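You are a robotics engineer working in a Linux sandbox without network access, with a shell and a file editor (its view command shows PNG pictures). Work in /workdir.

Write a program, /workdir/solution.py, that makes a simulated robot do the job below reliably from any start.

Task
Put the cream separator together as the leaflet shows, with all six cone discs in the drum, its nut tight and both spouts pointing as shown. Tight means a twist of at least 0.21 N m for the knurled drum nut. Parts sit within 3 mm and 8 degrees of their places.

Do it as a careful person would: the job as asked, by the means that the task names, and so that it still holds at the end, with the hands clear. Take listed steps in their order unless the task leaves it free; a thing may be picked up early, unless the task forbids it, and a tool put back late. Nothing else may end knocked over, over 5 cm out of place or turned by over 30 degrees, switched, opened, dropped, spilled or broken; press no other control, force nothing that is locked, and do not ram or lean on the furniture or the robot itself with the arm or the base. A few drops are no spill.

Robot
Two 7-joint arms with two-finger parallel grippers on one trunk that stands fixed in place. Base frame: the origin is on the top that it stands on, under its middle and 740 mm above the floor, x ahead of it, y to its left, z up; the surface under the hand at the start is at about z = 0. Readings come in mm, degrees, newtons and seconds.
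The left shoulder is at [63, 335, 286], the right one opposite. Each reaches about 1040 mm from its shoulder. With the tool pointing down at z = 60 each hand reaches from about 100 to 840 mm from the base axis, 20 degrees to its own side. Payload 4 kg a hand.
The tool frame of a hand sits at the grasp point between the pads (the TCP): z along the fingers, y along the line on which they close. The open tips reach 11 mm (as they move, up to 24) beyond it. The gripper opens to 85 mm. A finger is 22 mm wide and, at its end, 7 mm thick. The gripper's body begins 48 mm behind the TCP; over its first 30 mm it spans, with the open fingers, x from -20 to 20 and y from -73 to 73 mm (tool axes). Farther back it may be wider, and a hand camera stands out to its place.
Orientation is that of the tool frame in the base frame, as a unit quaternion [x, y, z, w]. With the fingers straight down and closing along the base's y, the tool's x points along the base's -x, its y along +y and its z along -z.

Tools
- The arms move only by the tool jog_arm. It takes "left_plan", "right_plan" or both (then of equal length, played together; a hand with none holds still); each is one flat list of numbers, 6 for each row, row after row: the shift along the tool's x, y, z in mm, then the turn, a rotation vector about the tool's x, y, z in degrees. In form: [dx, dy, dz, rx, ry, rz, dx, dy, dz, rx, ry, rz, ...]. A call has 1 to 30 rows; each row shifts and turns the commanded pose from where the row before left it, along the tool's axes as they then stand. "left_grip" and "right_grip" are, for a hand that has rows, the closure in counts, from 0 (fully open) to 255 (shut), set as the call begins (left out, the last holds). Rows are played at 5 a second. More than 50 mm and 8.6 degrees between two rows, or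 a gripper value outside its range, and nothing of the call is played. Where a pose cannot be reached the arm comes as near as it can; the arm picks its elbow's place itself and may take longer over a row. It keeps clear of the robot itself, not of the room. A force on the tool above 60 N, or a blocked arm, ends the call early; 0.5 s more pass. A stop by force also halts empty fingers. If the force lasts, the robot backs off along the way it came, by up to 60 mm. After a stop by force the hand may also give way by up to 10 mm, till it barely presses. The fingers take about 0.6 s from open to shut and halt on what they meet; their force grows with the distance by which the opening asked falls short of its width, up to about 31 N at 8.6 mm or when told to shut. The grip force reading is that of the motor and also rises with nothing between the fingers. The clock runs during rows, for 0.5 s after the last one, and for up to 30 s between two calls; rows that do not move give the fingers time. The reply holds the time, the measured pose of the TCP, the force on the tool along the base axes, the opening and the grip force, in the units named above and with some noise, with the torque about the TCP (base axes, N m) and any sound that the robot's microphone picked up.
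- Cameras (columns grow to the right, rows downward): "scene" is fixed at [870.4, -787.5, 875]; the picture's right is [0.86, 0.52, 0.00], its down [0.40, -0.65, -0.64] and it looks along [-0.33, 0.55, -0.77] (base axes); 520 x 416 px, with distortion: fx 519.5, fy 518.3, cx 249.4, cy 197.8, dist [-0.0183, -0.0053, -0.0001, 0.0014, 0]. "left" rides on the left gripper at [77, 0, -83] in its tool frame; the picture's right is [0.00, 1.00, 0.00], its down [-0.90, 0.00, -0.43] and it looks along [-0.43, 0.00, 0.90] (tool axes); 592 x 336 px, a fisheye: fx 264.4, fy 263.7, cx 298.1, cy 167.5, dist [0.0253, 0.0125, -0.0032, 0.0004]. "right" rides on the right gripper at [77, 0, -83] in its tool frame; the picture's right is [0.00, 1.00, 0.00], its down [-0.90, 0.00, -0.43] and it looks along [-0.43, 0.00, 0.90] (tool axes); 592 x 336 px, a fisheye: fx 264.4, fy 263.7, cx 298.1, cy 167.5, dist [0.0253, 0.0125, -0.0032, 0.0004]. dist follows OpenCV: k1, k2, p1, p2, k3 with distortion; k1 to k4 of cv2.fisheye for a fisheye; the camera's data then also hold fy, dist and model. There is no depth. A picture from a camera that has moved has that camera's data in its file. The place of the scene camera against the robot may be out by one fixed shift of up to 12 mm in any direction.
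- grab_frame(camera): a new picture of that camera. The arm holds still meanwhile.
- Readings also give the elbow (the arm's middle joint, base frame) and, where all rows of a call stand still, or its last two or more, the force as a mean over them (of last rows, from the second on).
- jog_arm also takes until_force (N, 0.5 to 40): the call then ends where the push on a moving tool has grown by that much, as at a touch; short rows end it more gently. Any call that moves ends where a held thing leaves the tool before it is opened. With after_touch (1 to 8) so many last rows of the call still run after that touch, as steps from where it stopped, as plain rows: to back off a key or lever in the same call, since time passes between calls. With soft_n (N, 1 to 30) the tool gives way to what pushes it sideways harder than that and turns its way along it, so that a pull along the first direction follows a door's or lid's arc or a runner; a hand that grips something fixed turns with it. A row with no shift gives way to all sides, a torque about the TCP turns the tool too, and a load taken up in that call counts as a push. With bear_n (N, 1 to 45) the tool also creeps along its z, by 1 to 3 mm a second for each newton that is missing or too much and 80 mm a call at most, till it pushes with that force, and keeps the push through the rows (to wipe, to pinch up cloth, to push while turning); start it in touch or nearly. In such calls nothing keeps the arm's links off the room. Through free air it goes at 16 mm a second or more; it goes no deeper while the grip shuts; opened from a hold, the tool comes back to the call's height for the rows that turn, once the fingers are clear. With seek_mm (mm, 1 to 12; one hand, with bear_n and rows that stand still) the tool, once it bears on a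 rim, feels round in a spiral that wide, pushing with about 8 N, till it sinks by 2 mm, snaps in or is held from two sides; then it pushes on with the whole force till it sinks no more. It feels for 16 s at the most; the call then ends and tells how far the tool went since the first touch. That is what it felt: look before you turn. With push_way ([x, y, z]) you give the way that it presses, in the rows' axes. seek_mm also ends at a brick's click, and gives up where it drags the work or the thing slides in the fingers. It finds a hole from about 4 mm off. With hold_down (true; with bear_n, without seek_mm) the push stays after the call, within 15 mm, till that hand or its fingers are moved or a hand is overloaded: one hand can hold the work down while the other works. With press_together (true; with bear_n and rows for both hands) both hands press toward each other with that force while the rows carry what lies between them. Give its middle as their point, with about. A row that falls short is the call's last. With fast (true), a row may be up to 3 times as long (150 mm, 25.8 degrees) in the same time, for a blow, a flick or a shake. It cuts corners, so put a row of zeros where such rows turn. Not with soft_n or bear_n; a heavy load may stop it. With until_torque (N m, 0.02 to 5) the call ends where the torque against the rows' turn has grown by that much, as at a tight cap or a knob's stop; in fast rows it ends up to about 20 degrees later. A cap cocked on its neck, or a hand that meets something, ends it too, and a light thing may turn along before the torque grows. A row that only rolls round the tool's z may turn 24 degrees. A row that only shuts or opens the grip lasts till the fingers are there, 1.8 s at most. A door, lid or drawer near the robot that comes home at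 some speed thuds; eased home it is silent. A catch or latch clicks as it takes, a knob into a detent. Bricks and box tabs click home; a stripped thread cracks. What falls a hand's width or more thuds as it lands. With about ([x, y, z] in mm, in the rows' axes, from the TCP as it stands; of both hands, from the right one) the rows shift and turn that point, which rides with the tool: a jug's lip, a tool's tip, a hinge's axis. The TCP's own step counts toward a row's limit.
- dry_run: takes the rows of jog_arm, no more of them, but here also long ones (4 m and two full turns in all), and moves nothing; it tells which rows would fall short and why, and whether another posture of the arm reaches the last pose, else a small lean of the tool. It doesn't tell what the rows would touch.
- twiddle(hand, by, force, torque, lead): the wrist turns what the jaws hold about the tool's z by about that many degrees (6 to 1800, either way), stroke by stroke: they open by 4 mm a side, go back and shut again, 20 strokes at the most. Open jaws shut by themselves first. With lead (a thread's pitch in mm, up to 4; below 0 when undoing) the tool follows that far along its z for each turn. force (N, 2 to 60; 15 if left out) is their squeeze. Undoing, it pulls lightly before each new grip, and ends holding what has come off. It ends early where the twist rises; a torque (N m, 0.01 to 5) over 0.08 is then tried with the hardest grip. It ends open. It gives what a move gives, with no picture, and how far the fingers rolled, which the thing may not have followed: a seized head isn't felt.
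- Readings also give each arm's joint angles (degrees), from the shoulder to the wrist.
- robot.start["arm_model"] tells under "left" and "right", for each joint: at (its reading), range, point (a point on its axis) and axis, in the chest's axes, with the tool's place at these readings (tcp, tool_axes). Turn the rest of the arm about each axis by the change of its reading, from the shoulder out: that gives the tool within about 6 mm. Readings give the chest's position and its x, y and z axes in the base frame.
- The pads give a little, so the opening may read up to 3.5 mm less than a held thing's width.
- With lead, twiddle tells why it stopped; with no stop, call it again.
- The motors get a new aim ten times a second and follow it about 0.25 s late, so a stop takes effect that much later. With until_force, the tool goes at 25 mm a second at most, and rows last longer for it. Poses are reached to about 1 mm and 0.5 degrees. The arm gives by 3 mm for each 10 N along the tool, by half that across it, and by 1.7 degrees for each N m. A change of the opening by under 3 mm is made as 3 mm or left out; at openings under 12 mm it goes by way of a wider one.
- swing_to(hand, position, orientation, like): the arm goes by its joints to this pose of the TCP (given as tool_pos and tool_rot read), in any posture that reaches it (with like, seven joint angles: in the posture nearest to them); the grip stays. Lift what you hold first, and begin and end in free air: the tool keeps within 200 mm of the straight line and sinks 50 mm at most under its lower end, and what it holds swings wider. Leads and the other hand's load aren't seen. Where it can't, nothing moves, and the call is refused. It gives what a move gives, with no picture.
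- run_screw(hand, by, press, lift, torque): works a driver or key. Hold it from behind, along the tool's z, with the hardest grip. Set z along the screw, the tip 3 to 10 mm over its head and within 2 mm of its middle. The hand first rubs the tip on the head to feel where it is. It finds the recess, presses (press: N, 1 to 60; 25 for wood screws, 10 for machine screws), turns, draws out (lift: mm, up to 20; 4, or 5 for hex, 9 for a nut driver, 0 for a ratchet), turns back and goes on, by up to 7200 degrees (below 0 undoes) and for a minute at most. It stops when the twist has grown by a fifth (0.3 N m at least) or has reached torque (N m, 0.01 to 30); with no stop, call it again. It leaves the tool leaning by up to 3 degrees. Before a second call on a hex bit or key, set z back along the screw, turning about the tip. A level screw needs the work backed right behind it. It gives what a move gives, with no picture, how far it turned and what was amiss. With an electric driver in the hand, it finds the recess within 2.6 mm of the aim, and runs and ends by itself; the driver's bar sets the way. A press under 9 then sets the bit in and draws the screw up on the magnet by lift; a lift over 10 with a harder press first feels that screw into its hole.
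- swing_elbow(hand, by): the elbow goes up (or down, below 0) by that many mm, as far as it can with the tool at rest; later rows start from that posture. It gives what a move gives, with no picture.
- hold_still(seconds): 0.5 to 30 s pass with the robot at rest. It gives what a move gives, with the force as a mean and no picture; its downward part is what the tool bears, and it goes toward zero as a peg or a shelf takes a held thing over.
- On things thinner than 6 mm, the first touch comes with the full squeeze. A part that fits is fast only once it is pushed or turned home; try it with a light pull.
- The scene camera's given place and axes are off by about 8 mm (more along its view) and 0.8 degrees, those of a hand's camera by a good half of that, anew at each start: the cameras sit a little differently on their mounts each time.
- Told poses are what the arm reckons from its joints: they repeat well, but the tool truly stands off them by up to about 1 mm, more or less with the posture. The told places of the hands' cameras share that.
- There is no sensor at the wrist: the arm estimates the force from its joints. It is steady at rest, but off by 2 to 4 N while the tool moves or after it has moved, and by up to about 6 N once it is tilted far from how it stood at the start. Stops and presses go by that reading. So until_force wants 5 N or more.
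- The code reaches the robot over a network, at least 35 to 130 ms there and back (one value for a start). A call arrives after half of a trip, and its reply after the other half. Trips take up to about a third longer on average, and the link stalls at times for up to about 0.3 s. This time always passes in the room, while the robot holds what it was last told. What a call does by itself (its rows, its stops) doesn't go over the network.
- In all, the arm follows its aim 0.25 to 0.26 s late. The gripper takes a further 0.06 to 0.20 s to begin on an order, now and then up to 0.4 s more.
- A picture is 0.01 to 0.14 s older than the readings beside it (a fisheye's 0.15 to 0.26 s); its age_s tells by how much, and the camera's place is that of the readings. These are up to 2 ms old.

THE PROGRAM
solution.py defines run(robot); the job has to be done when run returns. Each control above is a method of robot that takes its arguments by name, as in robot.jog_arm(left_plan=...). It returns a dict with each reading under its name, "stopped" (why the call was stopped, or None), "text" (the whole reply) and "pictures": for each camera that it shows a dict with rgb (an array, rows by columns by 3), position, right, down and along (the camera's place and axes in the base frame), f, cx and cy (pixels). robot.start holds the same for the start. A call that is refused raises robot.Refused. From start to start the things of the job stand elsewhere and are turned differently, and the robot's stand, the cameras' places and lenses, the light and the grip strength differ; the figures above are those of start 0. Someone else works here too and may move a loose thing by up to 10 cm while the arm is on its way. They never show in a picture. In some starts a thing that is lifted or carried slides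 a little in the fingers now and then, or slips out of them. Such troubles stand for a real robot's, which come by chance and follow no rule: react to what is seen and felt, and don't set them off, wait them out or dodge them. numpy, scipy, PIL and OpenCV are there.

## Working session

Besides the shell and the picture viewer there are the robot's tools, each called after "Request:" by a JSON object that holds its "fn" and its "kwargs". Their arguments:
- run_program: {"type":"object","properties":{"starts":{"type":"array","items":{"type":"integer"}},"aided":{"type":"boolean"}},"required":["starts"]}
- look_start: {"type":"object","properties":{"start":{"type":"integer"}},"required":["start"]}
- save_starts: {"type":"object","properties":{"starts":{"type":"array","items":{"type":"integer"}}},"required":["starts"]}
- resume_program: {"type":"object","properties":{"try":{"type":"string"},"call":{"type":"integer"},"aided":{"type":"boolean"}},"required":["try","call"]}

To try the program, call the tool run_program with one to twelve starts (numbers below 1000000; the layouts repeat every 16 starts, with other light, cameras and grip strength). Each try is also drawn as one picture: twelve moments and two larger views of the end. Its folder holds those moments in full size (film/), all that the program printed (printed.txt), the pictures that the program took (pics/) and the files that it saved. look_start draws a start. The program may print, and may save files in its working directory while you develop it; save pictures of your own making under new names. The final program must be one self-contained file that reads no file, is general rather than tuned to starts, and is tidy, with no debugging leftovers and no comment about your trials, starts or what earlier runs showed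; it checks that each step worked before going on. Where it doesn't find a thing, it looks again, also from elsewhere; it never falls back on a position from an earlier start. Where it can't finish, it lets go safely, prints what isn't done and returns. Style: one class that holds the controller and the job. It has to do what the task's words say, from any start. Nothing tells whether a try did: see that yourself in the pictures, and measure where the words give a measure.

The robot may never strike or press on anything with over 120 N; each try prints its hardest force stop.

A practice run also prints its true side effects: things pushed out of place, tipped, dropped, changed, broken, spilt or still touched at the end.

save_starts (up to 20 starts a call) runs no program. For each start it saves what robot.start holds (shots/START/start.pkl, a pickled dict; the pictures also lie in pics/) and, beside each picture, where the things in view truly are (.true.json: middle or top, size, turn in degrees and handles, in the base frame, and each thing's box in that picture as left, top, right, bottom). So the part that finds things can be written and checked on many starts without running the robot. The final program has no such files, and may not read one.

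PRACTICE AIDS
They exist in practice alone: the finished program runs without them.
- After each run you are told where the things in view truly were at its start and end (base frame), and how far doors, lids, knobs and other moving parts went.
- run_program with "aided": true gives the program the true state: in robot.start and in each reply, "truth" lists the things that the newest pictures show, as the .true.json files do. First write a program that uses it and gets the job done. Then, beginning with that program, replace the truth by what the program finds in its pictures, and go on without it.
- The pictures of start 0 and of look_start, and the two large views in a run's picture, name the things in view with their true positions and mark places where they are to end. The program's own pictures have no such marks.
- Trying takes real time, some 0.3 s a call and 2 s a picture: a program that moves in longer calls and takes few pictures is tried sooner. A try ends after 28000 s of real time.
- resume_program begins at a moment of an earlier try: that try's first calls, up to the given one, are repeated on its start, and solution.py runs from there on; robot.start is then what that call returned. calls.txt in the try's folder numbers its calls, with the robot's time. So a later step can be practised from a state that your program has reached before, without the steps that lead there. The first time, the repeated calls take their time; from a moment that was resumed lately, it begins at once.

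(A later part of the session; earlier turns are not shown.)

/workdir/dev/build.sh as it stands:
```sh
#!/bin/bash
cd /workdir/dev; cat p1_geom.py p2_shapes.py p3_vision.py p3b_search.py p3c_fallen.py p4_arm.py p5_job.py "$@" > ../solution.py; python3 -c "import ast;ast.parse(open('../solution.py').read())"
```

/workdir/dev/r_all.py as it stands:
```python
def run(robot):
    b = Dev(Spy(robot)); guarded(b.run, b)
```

```bash
cd /workdir/runs; cat 046_*/log.txt 049_*/log.txt 054_*/log.txt 057_*/log.txt 058_*/log.txt 065_*/log.txt 069_*/log.txt | grep "^Trying" | sort | uniq -c | sort -rn; ls 069_start269
```

```text
     38 Trying again: the skim milk spout needed another grip.
     24 Trying again: the tap was not quite in its place.
     15 Trying again: the fingers did not close on the cone disc.
     14 Trying again: the crank needed another grip.
     14 Trying again: no hand can take the float as it lies.
      9 Trying again: the sealing ring was not quite in its place.
      6 Trying again: the drum hood left the fingers.
      5 Trying again: the sealing ring slid in the fingers.
      5 Trying again: the right arm was stopped on its way.
      4 Trying again: the skim milk spout was not quite in its place.
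      3 Trying again: the stand needed more room.
      3 Trying again: the skim milk spout is no longer where it was.
      3 Trying again: the left arm was stopped on its way.
      3 Trying again: the drum nut left the fingers.
      3 Trying again: the drum bottom is no longer where it was.
      3 Trying again: the cream spout is no longer where it was.
      2 Trying again: the skim milk spout left the fingers.
      2 Trying again: the drum nut did not come up.
      2 Trying again: the crank did not come up.
      2 Trying again: the cone disc left the fingers.
      1 Trying again: the stand has been moved.
      1 Trying again: the stand did not show past the crank.
      1 Trying again: the milk tank needed another grip.
      1 Trying again: the milk tank left the fingers.
      1 Trying again: the float left the fingers.
      1 Trying again: the float is no longer where it was.
      1 Trying again: the float chamber left the fingers.
      1 Trying again: the float chamber is no longer where it was.
      1 Trying again: the fingers did not close on the skim milk spout.
      1 Trying again: the drum bottom did not come up.
      1 Trying again: the cream spout did not come up.
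      1 Trying again: the crank met something on its way down.
      1 Trying again: the crank left the fingers.
      1 Trying again: the crank does not go home.
      1 Trying again: the cone disc needed another grip.
      1 Trying again: no hand can take the skim milk spout as it lies.
      1 Trying again: no hand can take the crank as it lies.
calls.txt
film
film.png
log.txt
p0004_l_survey.pkl
p0006_l_survey.pkl
p0008_l_survey.pkl
p0010_r_survey.pkl
p0012_r_survey.pkl
p0014_r_survey.pkl
p0016_r_survey.pkl
p0018_r_survey.pkl
p0020_r_survey.pkl
p0022_r_survey.pkl
p0025_l_survey.pkl
p0027_l_survey.pkl
p0029_l_survey.pkl
p0032_l_crank.pkl
p0043_l_crank.pkl
p0045_l_crank.pkl
p0047_l_crank.pkl
p0050_l_crank.pkl
p0052_l_crank.pkl
p0054_l_crank.pkl
p0057_r_crank.pkl
p0065_r_crank.pkl
p0071_r_crank.pkl
p0076_r_drum_bottom.pkl
p0084_r_drum_bottom.pkl
p0086_r_drum_bottom.pkl
p0095_r_drum_bottom.pkl
p0097_r_sealing_ring.pkl
p0122_r_sealing_ring.pkl
p0125_r_sealing_ring.pkl
p0127_r_sealing_ring.pkl
p0131_r_sealing_ring.pkl
p0133_r_cone_disc.pkl
p0139_r_cone_disc.pkl
p0144_r_cone_disc.pkl
p0146_r_cone_disc.pkl
p0154_r_cone_disc.pkl
p0160_r_cone_disc.pkl
p0162_r_cone_disc.pkl
p0169_r_cone_disc.pkl
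p0174_r_cone_disc.pkl
p0176_r_cone_disc.pkl
p0184_r_cone_disc.pkl
p0189_r_cone_disc.pkl
p0191_r_cone_disc.pkl
p0198_r_cone_disc.pkl
p0203_r_cone_disc.pkl
p0205_r_cone_disc.pkl
p0211_r_cone_disc.pkl
p0217_r_cone_disc.pkl
p0219_r_drum_hood.pkl
p0227_r_drum_hood.pkl
p0233_r_drum_hood.pkl
p0235_r_drum_nut.pkl
p0243_r_drum_nut.pkl
p0249_r_drum_nut.pkl
p0300_r_drum_nut.pkl
p0303_l_skim_milk_spout.pkl
p0314_r_skim_milk_spout.pkl
p0321_r_skim_milk_spout.pkl
p0327_r_skim_milk_spout.pkl
p0329_r_cream_spout.pkl
p0335_r_cream_spout.pkl
p0343_r_cream_spout.pkl
p0346_l_float_chamber.pkl
p0354_l_float_chamber.pkl
p0357_l_float_chamber.pkl
p0364_l_float_chamber.pkl
p0367_r_float.pkl
p0369_r_float.pkl
p0371_r_float.pkl
p0373_r_float.pkl
p0375_r_float.pkl
p0377_r_float.pkl
p0379_r_float.pkl
p0381_r_float.pkl
p0383_r_float.pkl
p0385_r_float.pkl
p0387_r_float.pkl
p0389_r_float.pkl
p0391_r_float.pkl
p0393_r_float.pkl
p0395_r_float.pkl
p0397_r_float.pkl
p0399_r_float.pkl
p0401_r_float.pkl
p0403_r_float.pkl
p0405_r_float.pkl
p0407_r_float.pkl
p0409_r_float.pkl
p0411_r_float.pkl
p0413_r_float.pkl
p0415_r_float.pkl
p0417_r_float.pkl
p0419_r_float.pkl
p0421_r_float.pkl
p0423_r_float.pkl
p0425_r_float.pkl
p0427_r_float.pkl
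p0429_r_float.pkl
p0431_r_float.pkl
p0433_r_float.pkl
p0435_r_float.pkl
p0437_r_float.pkl
p0439_r_float.pkl
p0441_r_float.pkl
p0443_r_float.pkl
p0445_r_float.pkl
p0447_r_float.pkl
p0449_r_float.pkl
p0451_r_float.pkl
p0453_r_float.pkl
p0455_r_float.pkl
p0457_r_float.pkl
p0459_r_float.pkl
p0461_r_float.pkl
p0463_r_float.pkl
p0465_r_float.pkl
p0467_r_float.pkl
p0469_r_float.pkl
p0471_r_float.pkl
p0473_r_float.pkl
p0475_r_float.pkl
p0477_r_float.pkl
p0479_r_float.pkl
p0481_r_float.pkl
p0483_r_float.pkl
p0485_r_float.pkl
p0487_r_float.pkl
p0489_r_float.pkl
p0491_r_float.pkl
p0493_r_float.pkl
p0495_r_float.pkl
p0497_r_float.pkl
p0499_r_float.pkl
p0501_r_float.pkl
p0503_r_float.pkl
p0505_r_float.pkl
p0507_r_float.pkl
p0509_r_float.pkl
p0511_r_float.pkl
p0513_r_float.pkl
p0515_r_float.pkl
p0517_r_float.pkl
p0519_r_float.pkl
p0521_r_float.pkl
pics
printed.txt
snap131.pkl
snap144.pkl
snap160.pkl
snap174.pkl
snap189.pkl
snap203.pkl
snap217.pkl
snap233.pkl
snap29.pkl
snap300.pkl
snap311.pkl
snap327.pkl
snap343.pkl
snap364.pkl
snap377.pkl
snap38.pkl
snap389.pkl
snap401.pkl
snap413.pkl
snap425.pkl
snap437.pkl
snap449.pkl
snap461.pkl
snap473.pkl
snap485.pkl
snap497.pkl
snap509.pkl
snap71.pkl
snap84.pkl
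snap95.pkl
solution.py
```

```bash
cd /workdir/dev; cat p1_geom.py p3_vision.py p3c_fallen.py
```

```text
"""Assembles the cream separator from its loose parts, in the leaflet's order.

Every part is described as a few solids. The hand cameras find a part by matching the outline
of those solids to the edges in their pictures: on the table, in the hand and in its place.
Lengths are in mm, angles in degrees, poses are 4 x 4 matrices in the base frame.
"""
import contextlib
import functools
import itertools
from types import SimpleNamespace

import cv2
import numpy as np
from scipy.spatial.transform import Rotation

X, Y, Z = np.eye(3)


# ---------------------------------------------------------------------------------- geometry

def dot(a, b):
    return np.einsum('...i,...i->...', a, b)


def norm(v):
    return np.sqrt(dot(v, v))


def unit(v):
    return v / (norm(v)[..., None] + 1e-12)


def wrap(angle):
    return (angle + 180) % 360 - 180


def heading(angle):
    return np.array([np.cos(np.radians(angle)), np.sin(np.radians(angle)), 0.0])


def bearing(v):
    return np.degrees(np.arctan2(v[1], v[0]))


def angle_between(a, b):
    return np.degrees(np.arctan2(norm(np.cross(a, b)), np.dot(a, b)))


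def shift(*offset):
    pose = np.eye(4)
    pose[:3, 3] = np.ravel(offset)
    return pose


def turn(vector, about=(0, 0, 0)):
    """The turn by a rotation vector about a point."""
    pose = np.eye(4)
    pose[:3, :3] = Rotation.from_rotvec(np.array(vector, float), degrees=True).as_matrix()
    pose[:3, 3] = about - pose[:3, :3] @ about
    return pose


def rotation_vector(pose):
    return Rotation.from_matrix(pose[:3, :3]).as_rotvec(degrees=True)


def swing(a, b):
    """The rotation vector of the shortest turn that takes direction a to direction b."""
    normal = np.cross(a, b)
    if norm(normal) < 1e-9:
        normal = np.cross(a, X if abs(a[0]) < 0.9 else Y)
    return unit(normal) * angle_between(a, b)


def inverse(pose):
    return np.linalg.inv(pose)


def apply(pose, points):
    return np.asarray(points, float) @ pose[:3, :3].T + pose[:3, 3]


def tilt_of(pose):
    return angle_between(pose[:3, 2], Z)


def grid(*ranges):
    """All offsets within these (extent, step) ranges along x, y and z."""
    axes = [np.arange(-(extent // step), extent // step + 1) * step for extent, step in ranges]
    return np.stack(np.meshgrid(*axes), -1).reshape(-1, 3).astype(float)


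def pointing_down(yaw):
    """The tool's attitude with the fingers down and the camera on the side of that bearing."""
    return turn(Z * yaw) @ turn(X * 180)


# ---------------------------------------------------------------------------------- solids

def changed(record, **fields):
    return SimpleNamespace(**{**vars(record), **fields})


def solid(paint, profile, core=(0, 0), at=(0, 0, 0), axis=Z):
    """A closed profile of (radius, height) points, swept round an axis or round a rectangle."""
    profile, core = np.array(profile, float), np.array(core, float)
    pose = shift(at) @ turn(swing(Z, unit(np.array(axis, float))))
    radius = profile[:, 0].max()
    per_quarter = int(np.clip(radius / 2, 2 if core.any() else 4, 16))
    spine, outward = [], []
    for quarter in range(4):
        corner, after = (core * np.sign(heading(90 * q + 45)[:2]) for q in (quarter, quarter + 1))
        straight = int(np.ceil(norm(after - corner) / 4))
        for k in range(per_quarter):
            spine.append(corner)
            outward.append(heading(90 * (quarter + k / per_quarter)))
        for k in range(straight + bool(straight)):
            spine.append(corner + (after - corner) * k / straight)
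            outward.append(heading(90 * (quarter + 1)))
    spine, outward = np.pad(spine, ((0, 0), (0, 1))), np.array(outward)

    def sweep(radius_height):
        r, z = np.array(radius_height).T[:, :, None, None]
        return r * outward + z * Z

    sides = np.roll(profile, -1, axis=0) - profile
    normals = unit(sides)[:, ::-1] * (1, -1)
    before = np.roll(normals, 1, axis=0)
    sharp = ((normals * before).sum(1) < 0.9) & (profile[:, 0] > 0)
    skin = [(start + side * (k + 0.5) / n, normal)
            for start, side, normal in zip(profile, sides, normals)
            for n in [int(np.ceil(norm(side) / 3.5))] for k in range(n)
            if start[0] + abs(side[0]) > 0]
    skin_points, skin_normals = np.array(skin).transpose(1, 0, 2)

    lid = grid((core[0], 3), (core[1], 3), (0, 1)) + Z * profile[:, 1].max()
    cloud = [(spine + sweep(points)).reshape(-1, 3) for points in (skin_points, profile)]
    low = profile[:, 1].min() - 1
    section = np.zeros((int(4 * (np.ptp(profile[:, 1]) + 2)) + 1, int(4 * radius) + 6), np.uint8)
    cv2.fillPoly(section, [np.round((profile - (0, low)) * 4).astype(np.int32)], 1)
    section = cv2.erode(section, np.ones((5, 5), np.uint8), borderType=cv2.BORDER_REPLICATE)
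    return SimpleNamespace(
        paint=paint, pose=pose, profile=profile, core=core, low=low, section=section.astype(bool),
        middle=apply(pose, Z * (low + 1 + np.ptp(profile[:, 1]) / 2)),
        size=np.hypot(radius + np.hypot(*core), np.ptp(profile[:, 1]) / 2),
        creases=spine + sweep(profile[sharp]), along=np.cross(Z, outward),
        faces=np.array([sweep(before[sharp]), sweep(normals[sharp])]),
        evenly=np.arange(len(spine)) % np.clip(radius // profile[sharp, :1], 1, 4) == 0,
        skin=spine + sweep(skin_points), normals=sweep(skin_normals),
        uphill=sweep(skin_normals[:, ::-1] * (-1, 1)),
        cloud=np.vstack([*cloud, lid] if core.any() else cloud))


def rod(paint, radius, low, high, **where):
    return solid(paint, [(0, low), (radius, low), (radius, high), (0, high)], **where)


def block(paint, half_x, half_y, low, high, rounding=0.8, **where):
    return rod(paint, rounding, low, high, core=(half_x - rounding, half_y - rounding), **where)


def inside(piece, points):
    """Which points, in the solid's own frame, lie within it."""
    across = np.maximum(np.abs(points[..., :2]) - piece.core, 0)
    rows = np.clip((points[..., 2] - piece.low) * 4 + 0.5, 0, len(piece.section) - 1)
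    columns = np.minimum(np.hypot(across[..., 0], across[..., 1]) * 4 + 0.5,
                         piece.section.shape[1] - 1)
    return piece.section[rows.astype(int), columns.astype(int)]


def hidden(points, eye, bodies):
    """Which points lie behind one of the bodies, each a shape and its pose, seen from the eye."""
    covered = np.zeros(len(points), bool)
    rays = unit(eye - points)
    for shape, pose in bodies:
        for piece in shape:
            offset = apply(pose, piece.middle) - points
            abreast = dot(offset, rays)
            half_chord = np.sqrt((piece.size ** 2 - dot(offset, offset) + abreast ** 2).clip(0))
            near = np.flatnonzero((half_chord > 0) & (abreast + half_chord > 1) & ~covered)
            if len(near):
                steps = np.linspace(np.maximum(abreast - half_chord, 1)[near],
                                    (abreast + half_chord)[near], int(piece.size) + 8).T
                march = points[near, None] + steps[..., None] * rays[near, None]
                covered[near] = inside(piece, apply(inverse(pose @ piece.pose), march)).any(1)
    return covered


def outline(shape, pose, eye, others=()):
    """Points and directions of the creases and silhouettes that the eye sees of a shape."""
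    points, directions = [], []
    for piece in shape:
        frame = pose @ piece.pose
        local = apply(inverse(frame), eye)
        sight = local - piece.creases
        facing = (dot(sight, piece.faces) > 0).any(0) & piece.evenly
        found = [piece.creases[facing]]
        along = [np.broadcast_to(piece.along, piece.creases.shape)[facing]]
        side = dot(local - piece.skin, piece.normals)
        ring, k = np.nonzero(side * np.roll(side, -1, axis=1) < 0)
        after = (k + 1) % side.shape[1]
        share = (side[ring, k] / (side[ring, k] - side[ring, after]))[:, None]
        found.append(piece.skin[ring, k] * (1 - share) + piece.skin[ring, after] * share)
        along.append(piece.uphill[ring, k])
        points.append(apply(frame, np.vstack(found)))
        directions.append(np.vstack(along) @ frame[:3, :3].T)
    points, directions = np.vstack(points), np.vstack(directions)
    seen = ~hidden(points, eye, [(shape, pose), *others])
    return points[seen], directions[seen]


def merged(bodies):
    """Several bodies as one shape."""
    return [changed(piece, pose=pose @ piece.pose, middle=apply(pose, piece.middle))
            for shape, pose in bodies for piece in shape]


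def skin_of(shape):
    return np.vstack([apply(piece.pose, piece.cloud) for piece in shape])


def gap(shape, pose, other):
    """The farthest that a point of a shape lies apart between two poses."""
    points = skin_of(shape)[::20]
    return norm(apply(pose, points) - apply(other, points)).max()


def raised(pose, height):
    return shift(Z * height) @ pose


def surface(piece, pose, count):
    """About so many points on a solid's surface, with their normals."""
    frame = pose @ piece.pose
    points, normals = piece.skin.reshape(-1, 3), piece.normals.reshape(-1, 3)
    chosen = np.random.default_rng(0).permutation(len(points))[:count]
    return apply(frame, points[chosen]), normals[chosen] @ frame[:3, :3].T


# ---------------------------------------------------------------------------------- pictures

def project(view, points):
    """The pixels of points in the picture of a hand's fisheye camera."""
    local = apply(inverse(view.pose), points)
    radius = norm(local[..., :2]) + 1e-9
    angle = np.arctan2(radius, local[..., 2])
    scale = angle * np.polyval([*view.distortion[::-1], 1], np.minimum(angle, 1.5) ** 2) / radius
    return local[..., :2] * scale[..., None] * view.focal + view.centre


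def in_picture(view, pixels, margin=3):
    rows, columns = view.image.shape[:2]
    x, y = pixels[..., 0], pixels[..., 1]
    within = (x >= margin) & (y >= margin) & (x < columns - margin) & (y < rows - margin)
    return within & (norm(pixels - view.centre) < 290 - margin)


def sample(image, pixels):
    """The image's values at an array of pixels with two leading dimensions."""
    return cv2.remap(image, pixels.astype(np.float32), None, cv2.INTER_LINEAR,
                     borderMode=cv2.BORDER_REPLICATE)


def edge_strength(view, pixels, normals):
    """How clear an edge runs across the normals at these pixels: its contrast and 0 to 1."""
    gx, gy = (sample(gradient, pixels) for gradient in view.gradients)
    nx, ny = normals.T.astype(np.float32)[:, :, None, None]
    across = norm(gx * nx + gy * ny)
    excess = np.maximum(across - norm(gx * ny - gy * nx), 0) ** 2
    return across, excess / (excess + 6 ** 2)


def traced(view, shape, pose, others=()):
    """The visible outline: its points, their pixels, and the outline's normals in the picture."""
    points, directions = outline(shape, pose, view.pose[:3, 3], [*others, *view.hand_bodies])
    pixels = project(view, points)
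    tangents = project(view, points + directions * 0.5) - pixels
    keep = in_picture(view, pixels)
    return points[keep], pixels[keep], unit(tangents[keep])[:, ::-1] * (1, -1)


def edges_near(view, shape, pose, reach, others=()):
    """For each outline point, the edges within reach pixels to either side of it."""
    points, pixels, normals = traced(view, shape, pose, others)
    if not len(points):
        return None
    steps = np.arange(-reach - 0.5, reach + 0.6, 0.5)
    contrast, strength = edge_strength(view, pixels[:, None] + steps[:, None] * normals[:, None],
                                       normals)
    left, middle, right = contrast[:, :-2], contrast[:, 1:-1], contrast[:, 2:]
    peak = (middle > left) & (middle >= right)
    curvature = np.maximum(2 * middle - left - right, 1e-6)
    offsets = steps[1:-1] + peak * 0.25 * (right - left) / curvature
    moved = project(view, points[:, None] + 0.1 * np.eye(3)) - pixels[:, None]
    return SimpleNamespace(points=points, offsets=offsets, strength=strength[:, 1:-1] * peak,
                           slope=10 * (moved * normals[:, None]).sum(2))


def motion_rows(edges, frame):
    """How each point's offset follows a small shift along a frame's axes and a turn about them."""
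    turning = np.radians(np.cross(edges.points - frame[:3, 3], edges.slope))
    return np.hstack([edges.slope @ frame[:3, :3], turning @ frame[:3, :3]])


def motion(step):
    return shift(step[:3]) @ turn(step[3:6])


def align(rows, edges, reach, spread, wanted):
    """The step that lays the outline on its edges, drawn toward wanted within spread."""
    offsets = np.vstack([e.offsets for e in edges])
    strength = np.vstack([e.strength for e in edges])
    prior = np.diag(1 / np.square(spread))
    step = np.zeros(rows.shape[1])
    for width in np.geomspace(max(reach / 2, 0.7), 0.7, 8):
        miss = offsets - (rows @ step)[:, None]
        weights = strength * np.exp(-0.5 * (miss / width) ** 2)
        total = weights.sum(1)
        aim = (weights * offsets).sum(1) / (total + 1e-9)
        weighted = rows.T * total / (total + 0.3) / (2 + width) ** 2
        step = np.linalg.solve(weighted @ rows + prior, weighted @ aim + prior @ wanted)
    support = (strength * np.exp(-0.5 * (offsets - (rows @ step)[:, None]) ** 2 / 0.8 ** 2)).max(1)
    return step, support


def refine(views, shape, pose, spread, others=(), reaches=(5, 3, 2), frame=None):
    """The pose that fits the views best, and the share of its outline that lies on edges.

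    spread tells how far it is likely to be off: along the frame's x, y, z and about them.
    """
    frame = shift(apply(pose, shape[0].middle)) if frame is None else frame
    within, moved, score = inverse(frame) @ pose, np.zeros(6), 0.0
    for reach in reaches:
        edges = [e for e in (edges_near(v, shape, pose, reach, others) for v in views) if e]
        if sum(len(e.points) for e in edges) < 15:
            return pose, 0.0
        rows = np.vstack([motion_rows(e, frame @ shift(moved[:3])) for e in edges])
        step, support = align(rows, edges, reach, spread, -moved)
        moved += step
        pose, score = frame @ motion(moved) @ within, support.mean()
    return pose, score


def slide(views, shape, pose, offsets, others=()):
    """How well the outline lies on edges when it is shifted by each of the offsets."""
    total, count = np.zeros(len(offsets)), 0
    for view in views:
        points, _, normals = traced(view, shape, pose, others)
        every = max(1, len(points) // 120)
        points, normals = points[::every], normals[::every]
        if len(points):
            pixels = project(view, points[:, None] + offsets)
            total += (edge_strength(view, pixels, normals)[1] * in_picture(view, pixels)).sum(0)
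            count += len(points)
    return total / max(count, 30)


CAMERA_PITCH = 25.5
MOUNT = shift(77, 0, -83) @ turn(-Y * CAMERA_PITCH) @ turn(Z * 90)


def placed(view, tool, mount):
    """The view, taken by a camera that is so mounted on a tool at this pose."""
    hand_bodies = fingers(tool, view.opening) + fingers(tool, view.opening, KNUCKLE)
    return changed(view, tool=tool, pose=tool @ mount, hand_bodies=hand_bodies)


def make_view(picture, hand, opening):
    image = cv2.GaussianBlur(picture['rgb'].astype(np.float32), (0, 0), 0.7)
    return SimpleNamespace(
        image=image, hand=hand, opening=opening,
        wood=np.median(tones(image[60:190:4, 120:470:4]), axis=(0, 1)),
        gradients=[cv2.Sobel(image, -1, dx, 1 - dx, scale=1 / 8) for dx in (1, 0)],
        focal=np.array([picture['f'], picture['fy']]), distortion=np.array(picture['dist']),
        centre=np.array([picture['cx'], picture['cy']]))


def told_pose(picture):
    pose = shift(picture['position'])
    axes = np.array([picture['right'], picture['down'], picture['along']]).T
    pose[:3, :3] = Rotation.from_matrix(axes).as_matrix()
    return pose


def without_hand(view):
    return changed(view, hand_bodies=[])


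def mount_from_pads(views):
    """The hand camera's mount, roughly: the finger pads are at known places in the tool."""
    offsets = grid((9, 0.75), (9, 0.75), (20, 2))
    scores = sum(slide([without_hand(view)], *pad, offsets @ view.pose[:3, :3].T)
                 for view in views for pad in fingers(view.tool, view.opening))
    return MOUNT @ shift(-offsets[scores.argmax()])


def calibrate(views, stand, mount):
    """The hand camera's mount and the stand's pose, from views at several wrist angles."""
    spread = (3, 3, 6, 0.35, 0.35, 0.2, 20, 20, 3, 0.03, 0.03, 10)
    for reach in (5, 3, 2, 2):
        rows, edges = [], []
        for view in views:
            view.pose = view.tool @ mount
            sights = [(without_hand(view), *pad, 0) for pad in fingers(view.tool, view.opening)]
            for source, shape, pose, loose in [*sights, (view, SHAPES['stand'], stand, 1)]:
                found = edges_near(source, shape, pose, reach)
                if found:
                    edges.append(found)
                    rows.append(np.hstack([-motion_rows(found, view.pose),
                                           loose * motion_rows(found, stand)]))
        off = inverse(mount) @ MOUNT
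        wanted = np.r_[off[:3, 3], rotation_vector(off), 0, 0, -stand[2, 3], 0, 0, 0]
        step, _ = align(np.vstack(rows), edges, reach, spread, wanted)
        mount, stand = mount @ motion(step[:6]), stand @ motion(step[6:])
    return mount, stand


# ---------------------------------------------------------------------------------- fallen parts

TILTS_AT_REST = {'crank': (90, -90), 'drum bottom': (0, 30, 108), 'sealing ring': (0, 22),
                 'cone disc': (0, 35, 126, 150, 180), 'drum hood': (0, 90, 126, 180),
                 'drum nut': (0, 90), 'float': (0, 20, 134), 'milk tank': (0, 20, 61, 180),
                 'tap': (85,)}
REVERSIBLE = ('sealing ring', 'drum nut')
ANYHOW = (5, 5, 4, 10, 10, 10)


def main_body(kind):
    """A part's shape without a pipe, if it has one."""
    return SHAPES[kind][:1] if 'spout' in kind else SHAPES[kind]


def middle_of(kind, pose):
    return apply(pose, skin_of(main_body(kind)).mean(0))


def fallen_attitudes(kind):
    """The ways in which a part may lie after a fall, as candidates wants them."""
    spacing = 6 if kind in ('crank', 'drum bottom', 'tap') else 15
    centred = shift(-middle_of(kind, np.eye(4)))
    return [(resting(kind, turn(X * tilt) @ centred, floor),
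             range(0, 360, spacing if tilt % 180 else 360))
            for tilt in TILTS_AT_REST.get(kind, (0, 20, 90, 160, 180)) for floor in (0, 10)]


def all_attitudes(kind):
    """Attitudes of a part whose axis points evenly in all directions."""
    if kind == 'crank':
        return [turn(Z * yaw) @ turn(X * side) for side in (90, -90) for yaw in range(0, 360, 6)]
    heights = np.linspace(1, -1, 200)[:101 if kind in REVERSIBLE else None]
    return [turn(swing(Z, np.sqrt(1 - z * z) * heading(137.5 * k) + z * Z))
            for k, z in enumerate(heights)]


def softened(view):
    gradients = [1.8 * cv2.GaussianBlur(gradient, (0, 0), 1.5) for gradient in view.gradients]
    return changed(view, gradients=gradients)


def rough_poses(views, kind, place, extent, supports):
    """For each attitude, where a part fits best near a place, lying on one of the height maps."""
    shape, views, fits = main_body(kind), [softened(view) for view in views], []
    skin = np.random.default_rng(0).permutation(skin_of(shape))[:250]
    across = grid(*[(extent, 2 if extent < 15 else 3)] * 2, (0, 1))
    for attitude in all_attitudes(kind):
        pose = shift(place * (1, 1, 0)) @ attitude @ shift(-skin.mean(0))
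        points = (apply(pose, skin) + across[:, None]).reshape(-1, 3)
        lifts = [(heights[cells_of(points)] - points[:, 2]).reshape(len(across), -1).max(1).round()
                 for heights in supports]
        offsets = np.unique(np.vstack([across + np.outer(lift, Z) for lift in lifts]), axis=0)
        level = Z * np.median(offsets[:, 2])
        scores = slide(views, shape, shift(level) @ pose, offsets - level)
        fits.append((shift(offsets[scores.argmax()]) @ pose, scores.max()))
    return [pose for pose, _ in ranked(fits)]


def credibility(views, shape, pose, others):
    """From 0, for a pose that the views don't cover or that is a known twin's, to 1."""
    for other, place in others:
        least = 2.3 if place[2, 3] > 100 else 10
        if other is shape and norm((pose - place)[:3, 3]) < least:
            return 0
    shares = [len(traced(view, shape, pose, others)[0])
              / len(outline(shape, pose, view.pose[:3, 3])[0]) for view in views]
    return min(1.7 * np.mean(shares), 1)


def showing_through(views, shape, pose, others):
    """How clearly the outlines of known bodies show where a part in this pose would cover them."""
    strengths = [np.zeros(40)]
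    for view, (other, place) in itertools.product(views, others):
        if norm((place - pose)[:2, 3]) < 150:
            rest = [body for body in others if body[1] is not place]
            edges = edges_near(view, other, place, 1, rest)
            if edges:
                covered = hidden(edges.points, view.pose[:3, 3], [(shape, pose)])
                strengths.append(edges.strength.max(1)[covered])
    return np.concatenate(strengths).mean()


def fit_anyhow(views, kind, place, extent, supports, others):
    """The pose near a place, in any attitude, in which a part fits best, and its score."""
    def fitted(shape, poses, reaches):
        skin, fits = skin_of(shape)[::3], []
        for pose in poses:
            pose, score = rated(views, shape, pose, ANYHOW, others, reaches)
            sunk = -max(headroom(heights, pose, skin) for heights in supports)
            score *= credibility(views, shape, pose, others)
            fits.append((pose, score - 0.04 * max(sunk - 2.5, 0)))
        return ranked(fits)

    body = main_body(kind)
    flip = turn(X * 180, Z * skin_of(body)[:, 2].max() / 2)
    fits = fitted(body, rough_poses(views, kind, place, extent, supports)[:24], (6, 4, 3))
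    poses = [pose for pose, _ in fits[:4]]
    fits = fitted(body, poses + [pose @ flip for pose in poses[:2]], (4, 3, 2))
    if 'spout' in kind:
        poses = [aimed(views[:2], kind, pose, others)[0] for pose, _ in fits]
        fits = fitted(SHAPES[kind], poses, (3, 2))
    pose, score = fits[0]
    return pose @ flip if kind in REVERSIBLE and pose[2, 2] < 0 else pose, score
```

```bash
cd /workdir/dev; mkdir -p old/c20b; cp p*.py old/c20b/; ./build.sh x_debug.py r_all.py; df -h /workdir | tail -1
```

```text
/dev/vda        252G   20G   62G  24% /
```

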